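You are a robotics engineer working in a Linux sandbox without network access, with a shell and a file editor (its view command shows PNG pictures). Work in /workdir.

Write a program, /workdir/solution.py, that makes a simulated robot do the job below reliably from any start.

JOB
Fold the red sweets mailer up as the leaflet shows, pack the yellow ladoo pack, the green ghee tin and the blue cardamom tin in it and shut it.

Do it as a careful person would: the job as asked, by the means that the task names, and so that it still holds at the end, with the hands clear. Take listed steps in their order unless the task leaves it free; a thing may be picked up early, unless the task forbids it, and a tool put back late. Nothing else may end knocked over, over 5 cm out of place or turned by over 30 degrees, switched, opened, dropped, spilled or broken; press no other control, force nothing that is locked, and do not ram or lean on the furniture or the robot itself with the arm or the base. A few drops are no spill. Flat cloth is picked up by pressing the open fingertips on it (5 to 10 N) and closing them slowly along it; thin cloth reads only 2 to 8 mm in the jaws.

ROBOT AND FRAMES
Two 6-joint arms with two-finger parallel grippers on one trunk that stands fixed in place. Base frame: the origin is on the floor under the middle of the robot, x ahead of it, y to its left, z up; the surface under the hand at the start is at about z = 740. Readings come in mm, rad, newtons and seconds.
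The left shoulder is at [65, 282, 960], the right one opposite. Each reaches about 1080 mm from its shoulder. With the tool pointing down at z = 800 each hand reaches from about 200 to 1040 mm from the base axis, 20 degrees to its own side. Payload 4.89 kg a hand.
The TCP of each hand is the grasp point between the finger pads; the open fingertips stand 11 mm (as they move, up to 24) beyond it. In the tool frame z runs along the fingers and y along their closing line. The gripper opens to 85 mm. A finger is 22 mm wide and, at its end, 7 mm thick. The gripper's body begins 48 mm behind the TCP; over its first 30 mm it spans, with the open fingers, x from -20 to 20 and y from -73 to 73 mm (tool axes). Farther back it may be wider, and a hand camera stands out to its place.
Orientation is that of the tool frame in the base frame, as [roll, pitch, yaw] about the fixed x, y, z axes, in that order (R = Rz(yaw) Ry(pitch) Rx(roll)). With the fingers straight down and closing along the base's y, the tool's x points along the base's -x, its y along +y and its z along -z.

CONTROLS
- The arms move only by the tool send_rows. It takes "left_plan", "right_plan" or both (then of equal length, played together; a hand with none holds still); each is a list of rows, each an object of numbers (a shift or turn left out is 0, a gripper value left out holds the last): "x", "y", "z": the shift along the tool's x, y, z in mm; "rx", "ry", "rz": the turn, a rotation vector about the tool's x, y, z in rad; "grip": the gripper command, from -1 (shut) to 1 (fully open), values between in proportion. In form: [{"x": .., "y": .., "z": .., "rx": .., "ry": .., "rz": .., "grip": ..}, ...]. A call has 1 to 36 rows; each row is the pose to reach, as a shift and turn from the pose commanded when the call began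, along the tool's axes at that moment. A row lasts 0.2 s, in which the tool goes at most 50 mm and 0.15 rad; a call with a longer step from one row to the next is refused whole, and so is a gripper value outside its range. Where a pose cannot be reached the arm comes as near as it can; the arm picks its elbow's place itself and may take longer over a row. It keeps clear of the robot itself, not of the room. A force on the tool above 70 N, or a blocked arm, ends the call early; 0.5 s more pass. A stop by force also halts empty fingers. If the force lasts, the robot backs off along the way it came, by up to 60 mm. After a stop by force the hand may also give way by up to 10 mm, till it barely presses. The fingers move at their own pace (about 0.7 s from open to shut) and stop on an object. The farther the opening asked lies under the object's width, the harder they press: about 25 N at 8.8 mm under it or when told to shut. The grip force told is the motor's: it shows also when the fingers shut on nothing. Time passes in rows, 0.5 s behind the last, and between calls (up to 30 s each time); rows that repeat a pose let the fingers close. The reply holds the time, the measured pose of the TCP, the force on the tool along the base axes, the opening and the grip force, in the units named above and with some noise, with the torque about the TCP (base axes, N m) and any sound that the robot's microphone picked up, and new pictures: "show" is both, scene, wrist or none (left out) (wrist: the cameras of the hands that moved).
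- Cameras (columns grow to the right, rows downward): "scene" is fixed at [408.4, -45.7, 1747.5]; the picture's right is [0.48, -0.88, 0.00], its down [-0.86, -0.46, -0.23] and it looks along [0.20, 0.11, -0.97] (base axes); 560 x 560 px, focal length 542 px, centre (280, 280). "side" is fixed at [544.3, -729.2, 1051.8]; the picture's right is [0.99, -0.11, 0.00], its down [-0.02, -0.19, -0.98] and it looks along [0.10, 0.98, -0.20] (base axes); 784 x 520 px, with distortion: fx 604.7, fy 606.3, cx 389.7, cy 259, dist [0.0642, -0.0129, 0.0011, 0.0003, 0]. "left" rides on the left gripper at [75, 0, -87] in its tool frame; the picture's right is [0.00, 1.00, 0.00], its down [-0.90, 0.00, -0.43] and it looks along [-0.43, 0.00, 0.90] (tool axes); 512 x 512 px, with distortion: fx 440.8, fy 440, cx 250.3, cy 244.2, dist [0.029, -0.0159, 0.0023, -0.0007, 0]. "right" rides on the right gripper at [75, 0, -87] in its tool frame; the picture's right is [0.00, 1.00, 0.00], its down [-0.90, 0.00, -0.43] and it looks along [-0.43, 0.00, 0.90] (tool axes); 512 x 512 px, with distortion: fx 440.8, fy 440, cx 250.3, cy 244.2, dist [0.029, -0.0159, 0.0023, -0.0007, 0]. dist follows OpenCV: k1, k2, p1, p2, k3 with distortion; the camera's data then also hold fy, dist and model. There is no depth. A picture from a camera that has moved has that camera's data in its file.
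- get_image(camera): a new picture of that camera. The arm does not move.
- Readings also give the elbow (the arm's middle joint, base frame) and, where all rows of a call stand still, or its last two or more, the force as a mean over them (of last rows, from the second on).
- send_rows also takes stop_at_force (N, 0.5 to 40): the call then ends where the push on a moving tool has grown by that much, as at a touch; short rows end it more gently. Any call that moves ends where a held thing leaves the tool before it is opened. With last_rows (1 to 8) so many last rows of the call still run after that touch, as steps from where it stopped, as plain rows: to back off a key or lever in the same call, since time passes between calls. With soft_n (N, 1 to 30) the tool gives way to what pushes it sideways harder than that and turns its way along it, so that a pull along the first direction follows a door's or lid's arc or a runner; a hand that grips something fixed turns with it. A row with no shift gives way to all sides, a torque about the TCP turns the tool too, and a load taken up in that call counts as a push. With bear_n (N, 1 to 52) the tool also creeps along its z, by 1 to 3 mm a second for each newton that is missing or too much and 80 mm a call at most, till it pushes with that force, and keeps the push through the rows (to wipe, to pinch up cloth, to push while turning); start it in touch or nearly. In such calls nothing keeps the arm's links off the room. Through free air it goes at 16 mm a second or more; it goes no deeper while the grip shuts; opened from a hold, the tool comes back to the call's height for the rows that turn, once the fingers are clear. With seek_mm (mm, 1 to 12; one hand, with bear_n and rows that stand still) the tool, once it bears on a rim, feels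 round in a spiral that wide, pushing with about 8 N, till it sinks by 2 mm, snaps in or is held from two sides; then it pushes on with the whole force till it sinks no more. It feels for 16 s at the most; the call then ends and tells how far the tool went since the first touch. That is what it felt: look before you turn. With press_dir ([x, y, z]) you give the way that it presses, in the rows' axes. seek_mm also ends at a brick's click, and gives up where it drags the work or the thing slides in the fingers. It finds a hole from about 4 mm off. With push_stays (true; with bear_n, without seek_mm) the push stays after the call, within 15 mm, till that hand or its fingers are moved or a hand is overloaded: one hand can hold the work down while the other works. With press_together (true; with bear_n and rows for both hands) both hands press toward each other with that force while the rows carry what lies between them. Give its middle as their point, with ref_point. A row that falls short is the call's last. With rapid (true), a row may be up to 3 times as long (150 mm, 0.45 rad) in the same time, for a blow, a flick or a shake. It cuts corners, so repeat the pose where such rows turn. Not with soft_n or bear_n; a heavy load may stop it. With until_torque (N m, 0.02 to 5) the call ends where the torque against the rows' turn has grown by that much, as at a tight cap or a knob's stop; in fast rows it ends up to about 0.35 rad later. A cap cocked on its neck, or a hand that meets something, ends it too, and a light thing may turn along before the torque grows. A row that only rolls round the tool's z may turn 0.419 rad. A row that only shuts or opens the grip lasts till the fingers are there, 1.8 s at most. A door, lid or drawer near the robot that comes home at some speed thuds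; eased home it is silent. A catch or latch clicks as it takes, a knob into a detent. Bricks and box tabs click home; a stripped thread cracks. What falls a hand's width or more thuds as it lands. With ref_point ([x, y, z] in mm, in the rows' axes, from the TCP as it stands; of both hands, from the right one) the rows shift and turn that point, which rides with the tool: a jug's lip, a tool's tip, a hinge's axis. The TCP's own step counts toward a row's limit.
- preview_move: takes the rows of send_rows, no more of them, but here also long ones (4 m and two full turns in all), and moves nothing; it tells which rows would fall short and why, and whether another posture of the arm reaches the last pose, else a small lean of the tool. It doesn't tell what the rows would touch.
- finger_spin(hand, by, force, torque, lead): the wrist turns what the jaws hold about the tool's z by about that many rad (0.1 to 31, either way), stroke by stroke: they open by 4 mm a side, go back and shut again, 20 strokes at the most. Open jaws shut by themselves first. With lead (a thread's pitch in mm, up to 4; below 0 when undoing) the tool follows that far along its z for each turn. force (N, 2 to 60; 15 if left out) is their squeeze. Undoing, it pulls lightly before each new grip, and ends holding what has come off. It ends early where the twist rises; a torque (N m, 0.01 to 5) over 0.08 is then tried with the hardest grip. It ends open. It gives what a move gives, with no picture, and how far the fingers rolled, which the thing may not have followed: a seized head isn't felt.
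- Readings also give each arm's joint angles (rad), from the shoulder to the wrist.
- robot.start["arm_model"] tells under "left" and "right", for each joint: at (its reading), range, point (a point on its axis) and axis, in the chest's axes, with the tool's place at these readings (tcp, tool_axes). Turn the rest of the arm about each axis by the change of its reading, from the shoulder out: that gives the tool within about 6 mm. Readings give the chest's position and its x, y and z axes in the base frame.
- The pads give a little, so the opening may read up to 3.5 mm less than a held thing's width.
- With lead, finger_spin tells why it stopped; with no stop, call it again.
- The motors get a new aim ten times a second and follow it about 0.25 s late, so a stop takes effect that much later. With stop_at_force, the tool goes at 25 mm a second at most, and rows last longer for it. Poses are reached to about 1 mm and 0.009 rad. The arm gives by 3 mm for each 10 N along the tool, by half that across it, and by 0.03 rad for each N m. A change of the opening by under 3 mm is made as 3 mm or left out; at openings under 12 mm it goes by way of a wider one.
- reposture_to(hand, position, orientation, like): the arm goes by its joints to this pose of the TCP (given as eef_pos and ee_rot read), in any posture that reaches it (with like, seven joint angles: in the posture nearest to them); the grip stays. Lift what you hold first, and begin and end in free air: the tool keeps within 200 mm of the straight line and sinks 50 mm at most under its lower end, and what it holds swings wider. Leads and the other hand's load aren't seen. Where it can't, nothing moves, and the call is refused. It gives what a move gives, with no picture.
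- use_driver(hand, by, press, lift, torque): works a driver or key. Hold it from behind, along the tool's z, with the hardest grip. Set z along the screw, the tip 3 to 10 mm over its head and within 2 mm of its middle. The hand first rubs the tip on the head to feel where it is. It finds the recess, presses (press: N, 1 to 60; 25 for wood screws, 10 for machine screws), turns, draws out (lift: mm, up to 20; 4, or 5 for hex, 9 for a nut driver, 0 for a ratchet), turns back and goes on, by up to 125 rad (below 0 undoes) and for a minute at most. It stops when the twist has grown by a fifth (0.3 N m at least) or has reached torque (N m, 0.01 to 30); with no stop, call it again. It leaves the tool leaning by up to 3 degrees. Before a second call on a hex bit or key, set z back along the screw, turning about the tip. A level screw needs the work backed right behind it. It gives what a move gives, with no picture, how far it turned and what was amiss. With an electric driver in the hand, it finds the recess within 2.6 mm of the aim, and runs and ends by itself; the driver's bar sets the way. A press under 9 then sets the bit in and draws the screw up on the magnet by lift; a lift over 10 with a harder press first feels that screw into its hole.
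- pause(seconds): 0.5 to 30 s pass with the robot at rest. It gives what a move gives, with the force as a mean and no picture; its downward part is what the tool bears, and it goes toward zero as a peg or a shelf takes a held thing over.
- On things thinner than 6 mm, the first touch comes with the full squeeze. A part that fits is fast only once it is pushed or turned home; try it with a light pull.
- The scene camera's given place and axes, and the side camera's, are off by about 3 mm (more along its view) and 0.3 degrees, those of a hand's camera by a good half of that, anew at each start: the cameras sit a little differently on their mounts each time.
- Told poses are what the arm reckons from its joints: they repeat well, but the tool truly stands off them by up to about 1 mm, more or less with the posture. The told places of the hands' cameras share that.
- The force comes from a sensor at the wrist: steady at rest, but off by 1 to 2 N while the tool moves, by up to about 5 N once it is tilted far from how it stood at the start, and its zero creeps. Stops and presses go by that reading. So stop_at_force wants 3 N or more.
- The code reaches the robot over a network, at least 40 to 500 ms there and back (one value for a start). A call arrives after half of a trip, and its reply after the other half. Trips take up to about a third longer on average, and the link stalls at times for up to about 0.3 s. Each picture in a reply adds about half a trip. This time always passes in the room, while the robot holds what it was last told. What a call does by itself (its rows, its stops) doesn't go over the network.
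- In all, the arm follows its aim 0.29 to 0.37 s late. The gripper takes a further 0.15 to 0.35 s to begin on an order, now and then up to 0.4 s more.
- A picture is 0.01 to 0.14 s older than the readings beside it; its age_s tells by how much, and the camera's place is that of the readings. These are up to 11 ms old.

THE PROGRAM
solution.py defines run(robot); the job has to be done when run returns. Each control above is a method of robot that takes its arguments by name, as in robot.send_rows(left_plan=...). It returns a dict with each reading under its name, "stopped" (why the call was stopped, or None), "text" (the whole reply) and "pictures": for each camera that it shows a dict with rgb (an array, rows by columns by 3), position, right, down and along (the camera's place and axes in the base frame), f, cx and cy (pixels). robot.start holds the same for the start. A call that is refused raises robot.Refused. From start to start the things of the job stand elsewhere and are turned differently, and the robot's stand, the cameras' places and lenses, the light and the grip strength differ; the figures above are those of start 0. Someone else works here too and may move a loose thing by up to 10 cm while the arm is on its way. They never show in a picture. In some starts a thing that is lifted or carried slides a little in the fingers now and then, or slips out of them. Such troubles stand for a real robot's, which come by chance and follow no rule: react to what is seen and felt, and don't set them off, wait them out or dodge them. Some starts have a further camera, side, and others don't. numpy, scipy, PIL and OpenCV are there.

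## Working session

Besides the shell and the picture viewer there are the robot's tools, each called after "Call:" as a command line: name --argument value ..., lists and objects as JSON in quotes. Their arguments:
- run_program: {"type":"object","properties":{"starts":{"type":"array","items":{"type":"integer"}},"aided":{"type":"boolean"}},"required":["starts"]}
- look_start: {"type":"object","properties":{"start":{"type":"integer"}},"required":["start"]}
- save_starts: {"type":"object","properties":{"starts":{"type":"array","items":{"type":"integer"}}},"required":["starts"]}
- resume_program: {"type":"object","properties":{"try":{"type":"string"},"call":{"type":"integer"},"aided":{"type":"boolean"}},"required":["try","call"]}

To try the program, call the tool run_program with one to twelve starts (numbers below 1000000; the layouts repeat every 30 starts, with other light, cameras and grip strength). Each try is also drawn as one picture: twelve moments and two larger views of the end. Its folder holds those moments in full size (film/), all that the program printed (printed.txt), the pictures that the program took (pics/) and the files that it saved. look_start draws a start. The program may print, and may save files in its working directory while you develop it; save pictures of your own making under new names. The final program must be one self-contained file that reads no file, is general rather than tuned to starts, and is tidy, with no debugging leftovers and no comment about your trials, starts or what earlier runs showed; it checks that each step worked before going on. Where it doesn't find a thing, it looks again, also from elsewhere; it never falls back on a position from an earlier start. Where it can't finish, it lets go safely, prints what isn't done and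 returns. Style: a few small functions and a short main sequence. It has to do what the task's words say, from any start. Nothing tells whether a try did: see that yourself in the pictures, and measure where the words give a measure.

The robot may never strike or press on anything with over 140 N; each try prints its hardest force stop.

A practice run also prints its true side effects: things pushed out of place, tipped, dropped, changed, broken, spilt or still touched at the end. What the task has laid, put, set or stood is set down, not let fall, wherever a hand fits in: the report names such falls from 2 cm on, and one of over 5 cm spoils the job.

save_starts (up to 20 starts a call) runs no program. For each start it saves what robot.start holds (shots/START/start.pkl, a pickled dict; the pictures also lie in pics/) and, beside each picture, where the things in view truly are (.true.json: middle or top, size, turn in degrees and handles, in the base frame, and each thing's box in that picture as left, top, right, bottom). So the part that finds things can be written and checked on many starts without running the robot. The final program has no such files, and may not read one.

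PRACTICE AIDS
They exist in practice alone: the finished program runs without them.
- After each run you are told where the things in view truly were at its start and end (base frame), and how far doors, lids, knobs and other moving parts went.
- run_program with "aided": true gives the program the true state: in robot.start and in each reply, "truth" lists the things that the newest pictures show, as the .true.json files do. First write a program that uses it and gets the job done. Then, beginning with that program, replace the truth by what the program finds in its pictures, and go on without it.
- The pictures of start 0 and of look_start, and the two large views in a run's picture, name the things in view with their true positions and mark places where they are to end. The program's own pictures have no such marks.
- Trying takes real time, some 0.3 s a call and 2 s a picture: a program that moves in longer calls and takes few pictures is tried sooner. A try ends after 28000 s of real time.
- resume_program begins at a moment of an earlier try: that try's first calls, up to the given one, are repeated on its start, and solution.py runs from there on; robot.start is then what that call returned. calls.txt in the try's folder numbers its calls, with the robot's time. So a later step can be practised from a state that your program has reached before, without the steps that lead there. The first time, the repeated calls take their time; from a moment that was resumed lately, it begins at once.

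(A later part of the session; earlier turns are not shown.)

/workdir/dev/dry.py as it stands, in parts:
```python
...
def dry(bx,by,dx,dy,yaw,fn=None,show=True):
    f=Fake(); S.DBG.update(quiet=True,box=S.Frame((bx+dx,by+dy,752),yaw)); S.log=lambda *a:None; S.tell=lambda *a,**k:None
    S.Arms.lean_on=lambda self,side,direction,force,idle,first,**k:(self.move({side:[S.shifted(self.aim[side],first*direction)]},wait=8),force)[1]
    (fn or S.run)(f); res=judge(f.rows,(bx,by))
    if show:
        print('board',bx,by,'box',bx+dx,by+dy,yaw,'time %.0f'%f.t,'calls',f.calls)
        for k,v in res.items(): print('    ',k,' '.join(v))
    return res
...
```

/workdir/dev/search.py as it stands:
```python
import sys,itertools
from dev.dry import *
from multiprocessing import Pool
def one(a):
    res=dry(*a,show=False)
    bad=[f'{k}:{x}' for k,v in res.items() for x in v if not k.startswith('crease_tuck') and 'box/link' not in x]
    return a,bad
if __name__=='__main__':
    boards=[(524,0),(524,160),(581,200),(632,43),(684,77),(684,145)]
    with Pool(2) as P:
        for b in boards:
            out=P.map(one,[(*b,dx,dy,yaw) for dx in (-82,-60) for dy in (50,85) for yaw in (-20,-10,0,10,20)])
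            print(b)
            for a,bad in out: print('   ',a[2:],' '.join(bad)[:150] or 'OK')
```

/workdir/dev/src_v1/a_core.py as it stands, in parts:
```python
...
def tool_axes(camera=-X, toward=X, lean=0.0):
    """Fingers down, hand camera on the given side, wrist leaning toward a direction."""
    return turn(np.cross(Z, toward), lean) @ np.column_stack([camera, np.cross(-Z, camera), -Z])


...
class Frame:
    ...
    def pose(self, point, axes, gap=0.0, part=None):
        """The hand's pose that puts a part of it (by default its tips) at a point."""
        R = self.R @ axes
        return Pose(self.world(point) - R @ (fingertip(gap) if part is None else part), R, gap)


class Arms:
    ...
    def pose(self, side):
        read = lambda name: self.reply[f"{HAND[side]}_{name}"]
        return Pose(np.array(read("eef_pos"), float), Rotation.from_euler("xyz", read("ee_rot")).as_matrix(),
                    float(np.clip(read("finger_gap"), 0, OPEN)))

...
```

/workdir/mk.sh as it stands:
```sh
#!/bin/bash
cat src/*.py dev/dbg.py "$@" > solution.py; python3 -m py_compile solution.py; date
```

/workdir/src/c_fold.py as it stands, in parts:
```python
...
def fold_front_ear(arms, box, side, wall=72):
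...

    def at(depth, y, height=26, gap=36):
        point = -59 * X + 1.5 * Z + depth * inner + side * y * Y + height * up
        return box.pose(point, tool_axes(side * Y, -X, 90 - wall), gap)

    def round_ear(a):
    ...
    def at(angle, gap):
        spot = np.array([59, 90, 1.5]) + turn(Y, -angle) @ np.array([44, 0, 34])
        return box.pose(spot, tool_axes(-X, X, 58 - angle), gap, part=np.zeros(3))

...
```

```bash
cd /workdir && python3 - <<'E'
s=open('src/c_fold.py').read()
s=s.replace('''    def at(depth, y, height=26, gap=36):
        point = -59 * X + 1.5 * Z + depth * inner + side * y * Y + height * up
        return box.pose(point, tool_axes(side * Y, -X, 90 - wall), gap)
''','''    def at(depth, y, height=26, gap=36):
        point = -59 * X + 1.5 * Z + depth * inner + side * y * Y + height * up
        return box.pose(point, tool_axes(side * Y, -X, np.interp(y, (105, 140), (90 - wall, 0))), gap)
''')
open('src/c_fold.py','w').write(s)
s=open('dev/search.py').read()
s=s.replace("for dx in (-82,-60) for dy in (50,85) for yaw in (-20,-10,0,10,20)","for dx in (-82,-65) for dy in (50,85) for yaw in (-10,0,10)").replace("(524,0),(524,160),(581,200),(632,43),(684,77),(684,145)","(524,70),(524,160),(581,200),(634,200)")
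open('dev/search.py','w').write(s)
E
./mk.sh dev/m1.py; python3 -m dev.search
```

```text
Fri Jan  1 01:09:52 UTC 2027
(524, 70)
    (-82, 50, -10) OK
    (-82, 50, 0) OK
    (-82, 50, 10) OK
    (-82, 85, -10) OK
    (-82, 85, 0) OK
    (-82, 85, 10) OK
    (-65, 50, -10) OK
    (-65, 50, 0) OK
    (-65, 50, 10) OK
    (-65, 85, -10) OK
    (-65, 85, 0) OK
    (-65, 85, 10) OK
(524, 160)
    (-82, 50, -10) fold_front_ear:Lq3=5
    (-82, 50, 0) fold_front_ear:Lq3=3
    (-82, 50, 10) fold_front_ear:Lq3=3
    (-82, 85, -10) fold_front_ear:Lq3=3 fold_front_ear:arms=8(upper/w3) fold_over:Rpole=19(elbow)
    (-82, 85, 0) fold_front_ear:Lq3=1 let_go:Lq3=5
    (-82, 85, 10) fold_over>loosen:Lq3=5 fold_front_ear:Lq3=0 fold_front_ear:Lself=3(w2) let_go:Lq3=4
    (-65, 50, -10) OK
    (-65, 50, 0) OK
    (-65, 50, 10) OK
    (-65, 85, -10) fold_over:Rpole=17(elbow)
    (-65, 85, 0) fold_front_ear:Lq3=4
    (-65, 85, 10) fold_front_ear:Lq3=3
(581, 200)
    (-82, 50, -10) fold_over:Rpole=14(elbow)
    (-82, 50, 0) OK
    (-82, 50, 10) OK
    (-82, 85, -10) fold_over:Rpole=-0(elbow) fold_front_ear:Rpole=19(elbow)
    (-82, 85, 0) fold_over:Rpole=13(elbow)
    (-82, 85, 10) OK
    (-65, 50, -10) fold_over:Rpole=16(elbow)
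    (-65, 50, 0) OK
    (-65, 50, 10) OK
    (-65, 85, -10) fold_over:Rpole=2(elbow) fold_front_ear:Rpole=20(elbow)
    (-65, 85, 0) fold_over:Rpole=15(elbow)
    (-65, 85, 10) OK
(634, 200)
    (-82, 50, -10) OK
    (-82, 50, 0) OK
    (-82, 50, 10) OK
    (-82, 85, -10) pack:Rfar=3 fold_over:Rpole=9(elbow)
    (-82, 85, 0) pack:Rfar=7
    (-82, 85, 10) pack:Rfar=12
    (-65, 50, -10) OK
    (-65, 50, 0) OK
    (-65, 50, 10) OK
    (-65, 85, -10) pack:Rfar=-6 fold_over:Rpole=14(elbow)
    (-65, 85, 0) pack:Rfar=-2
    (-65, 85, 10) pack:Rfar=3
```

```bash
cd /workdir
python3 - <<'E'
import pickle,numpy as np
L=[];R=[]
for s in range(30):
    d=pickle.load(open(f'shots/{s}/start.pkl','rb'))
    L.append(d['left_eef_pos']+d['left_ee_rot']);R.append(d['right_eef_pos']+d['right_ee_rot'])
    if s<30: c=d['pictures']['scene']; print(s,np.round(c['position']),np.round(c['f']),np.round(d['pictures']['left']['f']),d['pictures']['left']['rgb'].shape, np.round(d['chest position']), end=' | ' if s%2==0 else '\n')
for A in (L,R): A=np.abs(np.array(A)); print(A.min(0),A.max(0))
print(d['pictures']['left'].keys())
E
```

```text
0 [ 408.  -46. 1748.] 542.0 441.0 (512, 512, 3) [  0.  -0. 960.] | 1 [ 176.  173. 1731.] 623.0 441.0 (512, 512, 3) [  0.   0. 960.]
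2 [ 201.  116. 1796.] 618.0 441.0 (512, 512, 3) [  0.   0. 960.] | 3 [ 246.  -75. 1805.] 498.0 441.0 (512, 512, 3) [ -0.  -0. 960.]
4 [ 380.  115. 1755.] 547.0 441.0 (512, 512, 3) [ -0.  -0. 960.] | 5 [ 208.   59. 1764.] 555.0 441.0 (512, 512, 3) [  0.   0. 960.]
6 [ 195.  139. 1726.] 613.0 441.0 (512, 512, 3) [ -0.  -0. 960.] | 7 [ 406.    5. 1788.] 487.0 441.0 (512, 512, 3) [  0.  -0. 960.]
8 [ 248. -279. 1759.] 483.0 441.0 (512, 512, 3) [ -0.   0. 960.] | 9 [ 458. -117. 1761.] 552.0 441.0 (512, 512, 3) [  0.  -0. 960.]
10 [ 113.   89. 2027.] 769.0 441.0 (512, 512, 3) [  0.  -0. 960.] | 11 [ 365.  -63. 1735.] 587.0 441.0 (512, 512, 3) [ -0.   0. 960.]
12 [ 354.   74. 1783.] 408.0 441.0 (512, 512, 3) [ -0.   0. 960.] | 13 [ 369.  -88. 1804.] 449.0 441.0 (512, 512, 3) [  0.   0. 960.]
14 [ 391.  129. 1808.] 602.0 441.0 (512, 512, 3) [ -0.  -0. 960.] | 15 [ 231. -174. 1752.] 567.0 441.0 (512, 512, 3) [  0.   0. 960.]
16 [ 364.  181. 1843.] 464.0 441.0 (512, 512, 3) [  0.   0. 960.] | 17 [ 332.  -51. 1741.] 548.0 441.0 (512, 512, 3) [  0.  -0. 960.]
18 [ 115.  171. 1773.] 645.0 441.0 (512, 512, 3) [  0.  -0. 960.] | 19 [ 241.   15. 1715.] 621.0 441.0 (512, 512, 3) [  0.  -0. 960.]
20 [ 368.   76. 1814.] 518.0 441.0 (512, 512, 3) [ -0.  -0. 960.] | 21 [ 708.  203. 1832.] 523.0 441.0 (512, 512, 3) [  0.  -0. 960.]
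22 [ 202. -159. 2066.] 769.0 441.0 (512, 512, 3) [ -0.   0. 960.] | 23 [ 486.  -46. 1752.] 599.0 441.0 (512, 512, 3) [ -0.  -0. 960.]
24 [ 255.  230. 1705.] 518.0 441.0 (512, 512, 3) [ -0.   0. 960.] | 25 [ 150.   15. 1732.] 578.0 441.0 (512, 512, 3) [  0.  -0. 960.]
26 [ 336.  207. 1732.] 511.0 441.0 (512, 512, 3) [ -0.   0. 960.] | 27 [ 455.  109. 1805.] 490.0 441.0 (512, 512, 3) [ -0.  -0. 960.]
28 [ 431.   74. 1773.] 600.0 441.0 (512, 512, 3) [ -0.  -0. 960.] | 29 [ 375.  -90. 1794.] 534.0 441.0 (512, 512, 3) [ -0.  -0. 960.]
[516.4   56.5  993.8    3.14   0.     3.14] [7.0570e+02 4.1300e+02 1.0922e+03 3.1420e+00 2.0000e-03 3.1420e+00]
[508.3   102.3   990.2     3.138   0.      3.14 ] [6.9720e+02 4.6130e+02 1.0932e+03 3.1420e+00 4.0000e-03 3.1420e+00]
dict_keys(['position', 'right', 'down', 'along', 'f', 'cx', 'cy', 'fy', 'dist', 'model', 'age_s', 'rgb'])
```

```bash
cd /workdir && ls && wc -l src/*.py dev/*.py
```

```text
__pycache__
dev
geo0.py
grip_view.py
mk.sh
mont.py
pics
rect.py
runs
shots
solution.py
src
start0
t1.py
v
  163 src/a_core.py
   28 src/b2_place.py
  220 src/c_fold.py
   30 src/d_pack.py
   94 src/e_lid.py
   42 dev/arm.py
    9 dev/cam.py
   36 dev/dbg.py
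   86 dev/dry.py
   22 dev/e1.py
   33 dev/e2.py
   32 dev/e3.py
   50 dev/e4.py
   20 dev/e5.py
  107 dev/lib.py
   43 dev/m1.py
   14 dev/m2.py
   10 dev/m3.py
   14 dev/search.py
 1053 total
```

```bash
cd /workdir && cat src/a_core.py src/b2_place.py
```

```text
"""Fold the red sweets mailer, pack the three goods in it and shut it.

Lengths are in mm, angles in degrees, forces in N. The mailer's frame has its
origin on the board under the middle of the floor panel, X toward the lid,
Y to the left and Z up. A side is +1 (left) or -1 (right).
"""
import re
from collections import namedtuple

import cv2
import numpy as np
from scipy.optimize import least_squares
from scipy.spatial.transform import Rotation

LEFT, RIGHT = 1, -1
HAND = {LEFT: "left", RIGHT: "right"}
X, Y, Z = np.eye(3)
OPEN = 85.0
STIFFNESS = 3.2      # N per mm of an arm that pushes on something rigid

Pose = namedtuple("Pose", "p R gap")


class GiveUp(Exception):
    """The job can't be finished."""


def sin(deg):
    return np.sin(np.radians(deg))


def cos(deg):
    return np.cos(np.radians(deg))


def unit(v):
    return np.asarray(v, float) / np.linalg.norm(v)


def turn(axis, deg):
    return Rotation.from_rotvec(unit(axis) * np.radians(deg)).as_matrix()


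def wrap(deg, period=360):
    return (deg + period / 2) % period - period / 2


def tool_axes(camera=-X, toward=X, lean=0.0):
    """Fingers down, hand camera on the given side, wrist leaning toward a direction."""
    return turn(np.cross(Z, toward), lean) @ np.column_stack([camera, np.cross(-Z, camera), -Z])


def fingertip(gap, finger=0):
    """In the tool frame: the inner edge of a fingertip (+1, -1), or the middle between both (0)."""
    return np.array([0, finger * gap / 2, np.sqrt(57.15 ** 2 - (gap / 2 - 5.5) ** 2) - 32.4])


def shifted(pose, by):
    return pose._replace(p=pose.p + by)


class Frame:
    """An upright frame, given in the base frame."""

    def __init__(self, origin, yaw):
        self.origin, self.yaw, self.R = np.array(origin, float), yaw, turn(Z, yaw)

    def world(self, points):
        return np.asarray(points, float) @ self.R.T + self.origin

    def local(self, points):
        return (np.asarray(points, float) - self.origin) @ self.R

    def pose(self, point, axes, gap=0.0, part=None):
        """The hand's pose that puts a part of it (by default its tips) at a point."""
        R = self.R @ axes
        return Pose(self.world(point) - R @ (fingertip(gap) if part is None else part), R, gap)


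class Arms:
    """Sends paths of absolute poses and keeps track of what was commanded."""

    def __init__(self, robot):
        self.robot, self.reply = robot, robot.start
        self.aim = {s: self.pose(s) for s in HAND}

    def pose(self, side):
        read = lambda name: self.reply[f"{HAND[side]}_{name}"]
        return Pose(np.array(read("eef_pos"), float), Rotation.from_euler("xyz", read("ee_rot")).as_matrix(),
                    float(np.clip(read("finger_gap"), 0, OPEN)))

    def force(self, side):
        name = HAND[side]
        return np.array(self.reply.get(f"{name}_mean force", self.reply[f"{name}_contact_force"]), float)

    def _steps(self, paths, step):
        """Cut the paths into rows of the same number for all hands."""
        rows = {s: [self.aim[s]] for s in paths}
        for goals in zip(*paths.values()):
            legs = {s: (rows[s][-1], b, Rotation.from_matrix(rows[s][-1].R.T @ b.R)) for s, b in zip(paths, goals)}
            n = max(int(max(np.linalg.norm(b.p - a.p) / step, spin.magnitude() / 0.14) - 1e-3) + 1
                    for a, b, spin in legs.values())
            for s, (a, b, spin) in legs.items():
                rows[s] += [Pose(a.p + (b.p - a.p) * k / n, a.R @ Rotation.from_rotvec(spin.as_rotvec() * k / n).as_matrix(), b.gap)
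                            for k in range(1, n + 1)]
        return {s: r[1:] for s, r in rows.items()}

    def _plan(self, side, poses):
        p, R, _ = self.aim[side]
        return [dict(zip(("x", "y", "z", "rx", "ry", "rz", "grip"), map(float, (
            *R.T @ (q.p - p), *Rotation.from_matrix(R.T @ q.R).as_rotvec(), 2 * q.gap / OPEN - 1)))) for q in poses]

    def move(self, paths, step=10, wait=0, carrying=False, **options):
        """Follow {side: [poses]} at step mm a row, then stand for wait rows. True if nothing stopped it."""
        rows = {s: r + r[-1:] * wait for s, r in self._steps(paths, step).items()}
        while any(rows.values()):
            part = {s: r[:36] for s, r in rows.items()}
            self.reply = self.robot.send_rows(**{f"{HAND[s]}_plan": self._plan(s, r) for s, r in part.items()}, **options)
            stop = self.reply["stopped"]
            if "out of reach" in self.reply["text"]:
                self.aim.update({s: self.pose(s) for s in part})
                raise GiveUp("a hand can't reach its place")
            for s, r in part.items():
                self.aim[s] = self.pose(s)._replace(gap=r[-1].gap) if stop or "bear_n" in options else r[-1]
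            if stop and (carrying or "left the tool" not in stop):
                return False
            done = int(re.search(r"stopped in row (\d+)", self.reply["text"]).group(1)) if stop else 36
            rows = {s: r[done:] for s, r in rows.items()}
            if stop and any(rows.values()):
                rows = self._steps(rows, step)
        return True

    def travel(self, paths, step=45, wait=1):
        """Move through free air, and take up from the pose that was reached."""
        if not self.move(paths, step, wait):
            raise GiveUp(f"a hand was stopped on its way ({self.reply['stopped']})")
        for s in paths:
            self.aim[s] = self.pose(s)._replace(gap=self.aim[s].gap)

    def hop(self, goals, height, wait=1):
        """Bring hands to {side: pose}: straight up to a height of the TCP, across, and straight down."""
        above = lambda pose: shifted(pose, Z * max(0, height - pose.p[2]))
        self.travel({s: [above(self.aim[s]), above(goal), goal] for s, goal in goals.items()}, wait=wait)

    def touch(self, side, way, force=3.0, step=1.5):
        """Move by a vector until the hand meets something. True if it did."""
        return not self.move({side: [shifted(self.aim[side], way)]}, step, stop_at_force=force)

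    def lean_on(self, side, direction, force, idle, first, tries=7):
        """Step along a direction until the hand, at rest, pushes with about a force. Returns the push."""
        step = first
        for _ in range(tries):
            self.move({side: [shifted(self.aim[side], step * direction)]}, wait=2)
            push = (idle - self.force(side)) @ direction
            if abs(push - force) < 1:
                break
            step = min(1.5, (force - push) / STIFFNESS)
        return push

    def bear(self, side, direction, force, path=None, step=10, wait=0, **options):
        """Push with a force along a direction, standing still or following a path."""
        along = self.aim[side].R.T @ direction
        self.move({side: path or [self.aim[side]]}, step, wait, bear_n=force, press_dir=along.tolist(), **options)


# ---------------------------------------------------------------- laying the blank square

def between(start, end, part):
    """The blank's frame part of the way from one place to another, turning about its middle."""
    yaw = start.yaw + part * wrap(end.yaw - start.yaw)
    middle = (1 - part) * start.world(60 * X) + part * end.world(60 * X)
    return Frame(middle - turn(Z, yaw) @ (60 * X), yaw)


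def slide_blank(arms, start, end):
    """Catch the flat blank between two fingertips in opposite corners of its outline, and slide it along."""
    way = [between(start, end, part) for part in np.linspace(0, 1, 13)]
    corner = max((np.array([x, y, 0]) for x in (1, -1) for y in (1, -1)),
                 key=lambda c: min((b.R @ (c * (60, 145, 0)))[1] for b in (start, end)))
    axes = tool_axes(-X if cos(way[6].yaw) > 0 else X)

    def at(box, side, play=1.5, z=0.7):
        return box.pose(side * corner * (71 + play, 149.2 + play, 0) + z * Z, axes)

    arms.hop({s: at(start, s, 9, 12) for s in HAND}, start.origin[2] + CLEAR, wait=2)
    tell("over")
    arms.move({s: [at(start, s, 9)] * 2 + [at(start, s)] for s in HAND}, step=5, wait=1)
    tell("caught")
    arms.move({s: [at(box, s) for box in way] for s in HAND}, wait=2)
    tell("slid")
    arms.travel({s: [at(end, s, 5), at(end, s, 5, 40)] for s in HAND}, step=15, wait=0)
```

```bash
cd /workdir && cat src/c_fold.py src/d_pack.py
```

```text
# ---------------------------------------------------------------- folding the tray

# A panel that lies flat: the hand that raises it, its outward direction, a point of its crease,
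# its length from there, and the push that grips its free edge.
Flap = namedtuple("Flap", "hand out crease length push")
FRONT_WALL = Flap(RIGHT, -X, np.array([-59, -28, 0]), 63, 11.5)
BACK_EAR = {s: Flap(s, s * Y, np.array([83, s * 90, 0]), 54.5, 5) for s in HAND}
SIDE_WALL = {s: Flap(s, s * Y, np.array([0, s * 161, 0]), 62.4, 5) for s in HAND}
CLEAR = 130          # TCP height over the board that clears the tray's walls
HOOK = 44.0          # opening of a hand that works with its outer finger alone


def hold(arms, box, side, spot, lean=20, force=28, height=3):
    """Press the mailer on the board with one hand's shut fingertips, and leave the hand there."""
    axes = tool_axes(side * Y, side * Y, lean)
    arms.hop({side: box.pose((*spot, height + 12), axes)}, box.origin[2] + CLEAR, wait=2)
    idle = arms.force(side)
    if not arms.touch(side, -16 * Z, 4, step=2.5):
        raise GiveUp("the mailer's floor is not where it was seen")
    arms.bear(side, -Z, force, wait=4, push_stays=True)
    slack = (arms.force(side) - idle) * (1, 1, 0) / STIFFNESS
    arms.bear(side, -Z, force, [shifted(arms.aim[side], slack)], wait=3, push_stays=True)


def retire(arms, box, *sides):
    """Lift hands straight up, then park them on their own sides."""
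    up = {s: shifted(arms.aim[s], Z * max(0, box.origin[2] + CLEAR - arms.aim[s].p[2])) for s in sides}
    arms.travel({s: [up[s], box.pose((0, s * 230, 170), tool_axes(s * Y), 0.0)] for s in sides})


def behind(box, flap, angle, lean, depth=0.0, beyond=0.0):
    """The half-open hand with its outer finger's pad behind a flap, the tip a depth past the flap's free edge."""
    axes = tool_axes(-X if flap.out[1] else flap.hand * Y, flap.out, lean)
    ray, back = flap.out * cos(angle) + Z * sin(angle), flap.out * sin(angle) - Z * cos(angle)
    edge = flap.crease + 1.5 * (Z + back) + ray * (flap.length + beyond)
    return box.pose(edge + depth * (axes[:, 2] if angle + lean < 90 else -ray), axes, HOOK,
                    fingertip(HOOK, np.sign(axes[:, 1] @ flap.out)))


def loosen(arms, box, flap, angle=28):
    """Lift a flat flap by the friction of a pad on its edge, so that it stays a little off the board.

    Returns how far the edge and the board were felt from where they were seen."""
    side, inward = flap.hand, -box.R @ flap.out
    arms.hop({side: shifted(behind(box, flap, 0, 8, beyond=4), 3 * Z)}, box.origin[2] + CLEAR, wait=3)
    idle = arms.force(side)
    arms.lean_on(side, -Z, 1.8, idle, first=3.5)
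    push = arms.lean_on(side, inward, flap.push + 1, idle, first=6)
    offset = arms.aim[side].p - behind(box, flap, 0, 8).p
    felt = offset - inward * push / STIFFNESS + 0.5 * Z
    log("loosen", push, box.R.T @ offset)
    arms.move({side: [shifted(behind(box, flap, a, 8, beyond=-a * flap.push / 250), offset) for a in np.linspace(0, angle, 9)[1:]]}, step=6, wait=1)
    tell("lifted")
    arms.travel({side: [shifted(arms.aim[side], -16 * inward)]}, wait=0)
    return felt


def fold_over(arms, box, flap, end, lean=24):
    """Loosen a flat flap, get a finger under it and fold it to an angle."""
    side, felt = flap.hand, loosen(arms, box, flap)
    arms.move({side: [shifted(behind(box, flap, 0, lean, beyond=6), felt + 2.6 * Z)]}, step=12, wait=1)
    tell("loose")
    arc = [shifted(behind(box, flap, a, lean, np.clip(a / 5 + 3, 5, 13), -0.7), felt)
           for a in np.linspace(8, end, 22)]
    arms.move({side: arc[:6]}, step=12, wait=1)
    tell("hooked")
    arms.move({side: arc[6:]}, step=12, wait=2)
    tell("folded")
    arms.move({side: arc[-3:6:-2] + [shifted(arc[7], box.R @ flap.out * 15)]}, step=30)


def fold_front_ear(arms, box, side, wall=72):
    """Sweep one finger round an ear of the raised front wall, and squeeze the ear against the wall."""
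    up, inner = -X * cos(wall) + Z * sin(wall), X * sin(wall) + Z * cos(wall)

    def at(depth, y, height=26, gap=36):
        point = -59 * X + 1.5 * Z + depth * inner + side * y * Y + height * up
        return box.pose(point, tool_axes(side * Y, -X, np.interp(y, (105, 140), (90 - wall, 0))), gap)

    def round_ear(a):
        reach, finger = np.interp(a, (0, 45, 80), (40, 36, 25)), np.interp(a, (70, 110), (13, 0))
        return at(reach * sin(a) - 1.5 * cos(a) - finger - 18, 101 + reach * cos(a) + 1.5 * sin(a))

    sweep = [round_ear(a) for a in range(-10, 151, 10)] + [at(-8, 60)]
    arms.hop({side: at(-62, 141, 42)}, box.origin[2] + CLEAR, wait=0)
    arms.move({side: sweep[:7]}, step=12, wait=1)
    tell("50")
    arms.move({side: sweep[7:]}, step=12, wait=1)
    tell("swept")
    arms.move({side: [at(2, 58, gap=20), at(2, 58, gap=7)]}, wait=3)
    tell("squeezed")
    arms.move({side: [at(2, 58, gap=20)] * 2 + sweep[:7:-1]}, step=20)


def raise_back_wall(arms, box):
    """Pinch the left back ear, swing the wall up by it and press the ear on the floor."""
    def at(angle, gap):
        spot = np.array([59, 90, 1.5]) + turn(Y, -angle) @ np.array([44, 0, 34])
        return box.pose(spot, tool_axes(-X, X, 58 - angle), gap, part=np.zeros(3))

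    arms.hop({LEFT: shifted(at(0, 40), 45 * Z)}, box.origin[2] + CLEAR, wait=0)
    arms.move({LEFT: [at(0, 40)]}, step=15, wait=1)
    arms.move({LEFT: [at(0, 0)]}, wait=3)
    log("gap", arms.pose(LEFT).gap)
    tell("pinched")
    arms.move({LEFT: [at(a, 0) for a in range(6, 46, 6)]}, wait=1)
    tell("42")
    arms.move({LEFT: [at(a, 0) for a in (*range(48, 91, 6), 92)]}, wait=1)
    tell("90")
    arms.lean_on(LEFT, -Z, 22, arms.force(LEFT), first=3)


def tilt_lid_back(arms, box, side, angle=55):
    """Push the upright lid back, out of the way of the side walls and the goods."""
    axes = tool_axes(-X, -X, 25)
    arc = [box.pose((46 + 92 * sin(a), side * 35, 66 + 92 * cos(a) + 8 * sin(a)), axes) for a in np.linspace(-12, angle, 9)]
    arms.hop({side: arc[0]}, arc[0].p[2] + 10, wait=0)
    arms.move({side: arc}, step=20, wait=1)
    tell("tilted")
    arms.move({side: arc[-2:0:-2]}, step=40)


def press_ears(arms, box, side, gap=14):
    """Draw the front wall upright by its ear, and hold both walls by the two ears of one side."""
    def at(wall):
        spot = np.array([-59, side * 88, 1.5]) + turn(Y, wall) @ np.array([-50, 0, 44.5])
        return box.pose(spot + (gap / 2 + 4.7) * X, tool_axes(side * Y), gap)

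    arms.hop({side: shifted(at(62), 9 * Z)}, box.origin[2] + CLEAR, wait=2)
    if not arms.touch(side, -16 * Z, 3, step=2.5):
        raise GiveUp("the front ear is not where it was seen")
    tell("on ear")
    arms.bear(side, -Z, 8, wait=3)
    sunk = (arms.aim[side].p - at(62).p) * Z
    arms.bear(side, -Z, 8, [shifted(at(a), sunk) for a in (*range(64, 92, 2), 93)], wait=3)
    tell("drawn")
    arms.bear(side, -Z, 26, wait=5, push_stays=True)
    log("ears at", box.local(arms.pose(side).p) - Z * fingertip(gap)[2])


def let_go(arms, side, gap=24, back=45):
    """Open the jaws and draw the hand back along its fingers."""
    opened = arms.pose(side)._replace(gap=gap)
    arms.move({side: [opened]}, wait=3)
    arms.travel({side: [shifted(opened, -back * opened.R[:, 2])]}, wait=0)


def stand_wall(arms, box, side):
    """Turn a side wall's inner half up, pinch it and carry the wall upright by it."""
    flap = SIDE_WALL[side]
    ray = lambda angle: flap.out * cos(angle) + Z * sin(angle)
    felt = loosen(arms, box, flap, 50)
    arms.move({side: [shifted(behind(box, flap, 0, 24, beyond=6), felt + 2.6 * Z)]}, step=12, wait=1)
    tell("loose")

    def at(outer, gap=0.0, grip=33):
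        inner = 66 + 0.45 * (outer - 10)
        spot = 93.2 * flap.out + 1.5 * Z + 63 * ray(outer) + 6.9 * ray(0.63 * outer + 0.37 * inner) + grip * ray(inner)
        return shifted(box.pose(spot, tool_axes(-X, flap.out, 90 - inner), gap), felt)

    arms.move({side: [shifted(behind(box, flap, a, 24, a / 3 + 3, -0.7), felt) for a in range(10, 61, 10)]}, step=12, wait=1)
    tell("hooked")
    arms.move({side: [at(10, 24, 37), at(10, 0, 37)]}, step=12, wait=4)
    log("gap", arms.pose(side).gap)
    tell("pinched")
    arms.move({side: [at(a) for a in range(16, 47, 6)]}, wait=1)
    tell("45")
    arms.move({side: [at(a) for a in range(52, 89, 6)]}, wait=1)
    tell("87")
    arms.move({side: [at(a) for a in (76, 64, 52)]}, wait=1)
    let_go(arms, side, 30, 40)


def roll_wall(arms, box, side, halfway=None):
    """Turn the inner half of a standing side wall over the ears, and pinch it down to its slots."""
    out = side * Y

    def at(y, z, lean=20, gap=62):
        return box.pose(out * y + Z * z, tool_axes(-X, out, lean), gap, fingertip(gap, -side))

    def over(angle, *hand):
        y = 91 - 7 * sin(angle / 2) - 46 * sin(angle) + 1.5 * cos(angle) + 5 * (angle < 90)
        return at(y, 64.5 + 7 * cos(angle / 2) + 46 * cos(angle) + 1.5 * sin(angle), *hand)

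    def pinch(gap, z=6.5):
        return at(95.2 - gap, z, 0, gap)

    arms.hop({side: at(185, 92)}, box.origin[2] + 165, wait=0)
    arms.move({side: [at(140, 98), at(115, 108)] + [over(a) for a in range(0, 81, 10)]}, step=15, wait=1)
    tell("80")
    if halfway:
        halfway()
    down = [over(*hand) for hand in ((90,), (100,), (110, 18, 58), (120, 15, 53), (130, 12, 47), (140, 8, 42))]
    arms.move({side: down + [pinch(40, 22), pinch(44)]}, step=8, wait=1)
    tell("low")
    arms.move({side: [pinch(gap) for gap in (37, 30, 23, 16, 10) for _ in range(3)] + [pinch(10)._replace(gap=0)]}, wait=3)
    log("pinch", arms.pose(side).gap)
    tell("pinched")
    arms.move({side: [pinch(10)._replace(gap=26)]}, wait=3)
    tell("let go")
    ridge = box.pose(out * 86 + 76 * Z, tool_axes())
    arms.travel({side: [shifted(arms.aim[side], 72 * Z)] + [ridge] * 4})
    arms.touch(side, -14 * Z, 3, step=2.5)
    arms.bear(side, -Z, 22, wait=8)
    log("ridge", box.local(arms.pose(side).p) - Z * fingertip(0)[2])
    tell("pressed")


def ease(arms, side, by=5):
    """Lift a pressing hand a little, by its measured place."""
    goal, slack = arms.pose(side).p[2] + by, arms.force(side)[2] / 1.7
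    for _ in range(4):
        miss = goal - arms.pose(side).p[2]
        if abs(miss) < 0.5:
            break
        arms.move({side: [shifted(arms.aim[side], (miss + slack) * Z)]}, step=4, wait=2)
        slack = 0
        log("ease", miss, arms.force(side))


# ---------------------------------------------------------------- packing

# A thing to pack: its width in the jaws, its height, its place in the tray and the side of the hand camera there.
Good = namedtuple("Good", "name width height place camera")
GOODS = (Good("yellow ladoo pack", 46, 36, (3, -3), -X),
         Good("green ghee tin", 46, 36, (0, 48.5), -Y),
         Good("blue cardamom tin", 40, 30, (0, -51.5), -Y))


def pack(arms, box, good, seen):
    """Take a thing by its top, and set it down at its place in the tray."""
    side, grip = RIGHT, good.height - 12
    tight, loose = good.width - 5, good.width + 7
    over = seen.pose(grip * Z, tool_axes(), good.width + 22, fingertip(good.width))
    arms.hop({side: over}, box.origin[2] + CLEAR, wait=2)
    arms.move({side: [over._replace(gap=tight)]}, wait=4)
    log("gap", arms.pose(side).gap, arms.reply["right_grasp_force"])
    down = box.pose((*good.place, 3 + grip), tool_axes(good.camera), tight, fingertip(good.width))
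    gate = box.pose((-15, -215, CLEAR), tool_axes(good.camera), tight, np.zeros(3))
    arms.hop({side: gate}, gate.p[2], wait=0)
    arms.hop({side: shifted(down, 45 * Z)}, gate.p[2])
    tell("over")
    arms.move({side: [shifted(down, 8 * Z)]}, step=10, wait=1)
    arms.touch(side, -12 * Z, 3, step=2)
    log("down", box.local(arms.pose(side).p) - Z * fingertip(good.width)[2], arms.force(side))
    arms.move({side: [arms.aim[side]._replace(gap=loose)]}, wait=3)
    arms.travel({side: [shifted(arms.aim[side], 40 * Z)]}, step=20, wait=0)
    arms.hop({side: gate._replace(gap=loose)}, gate.p[2], wait=0)
```

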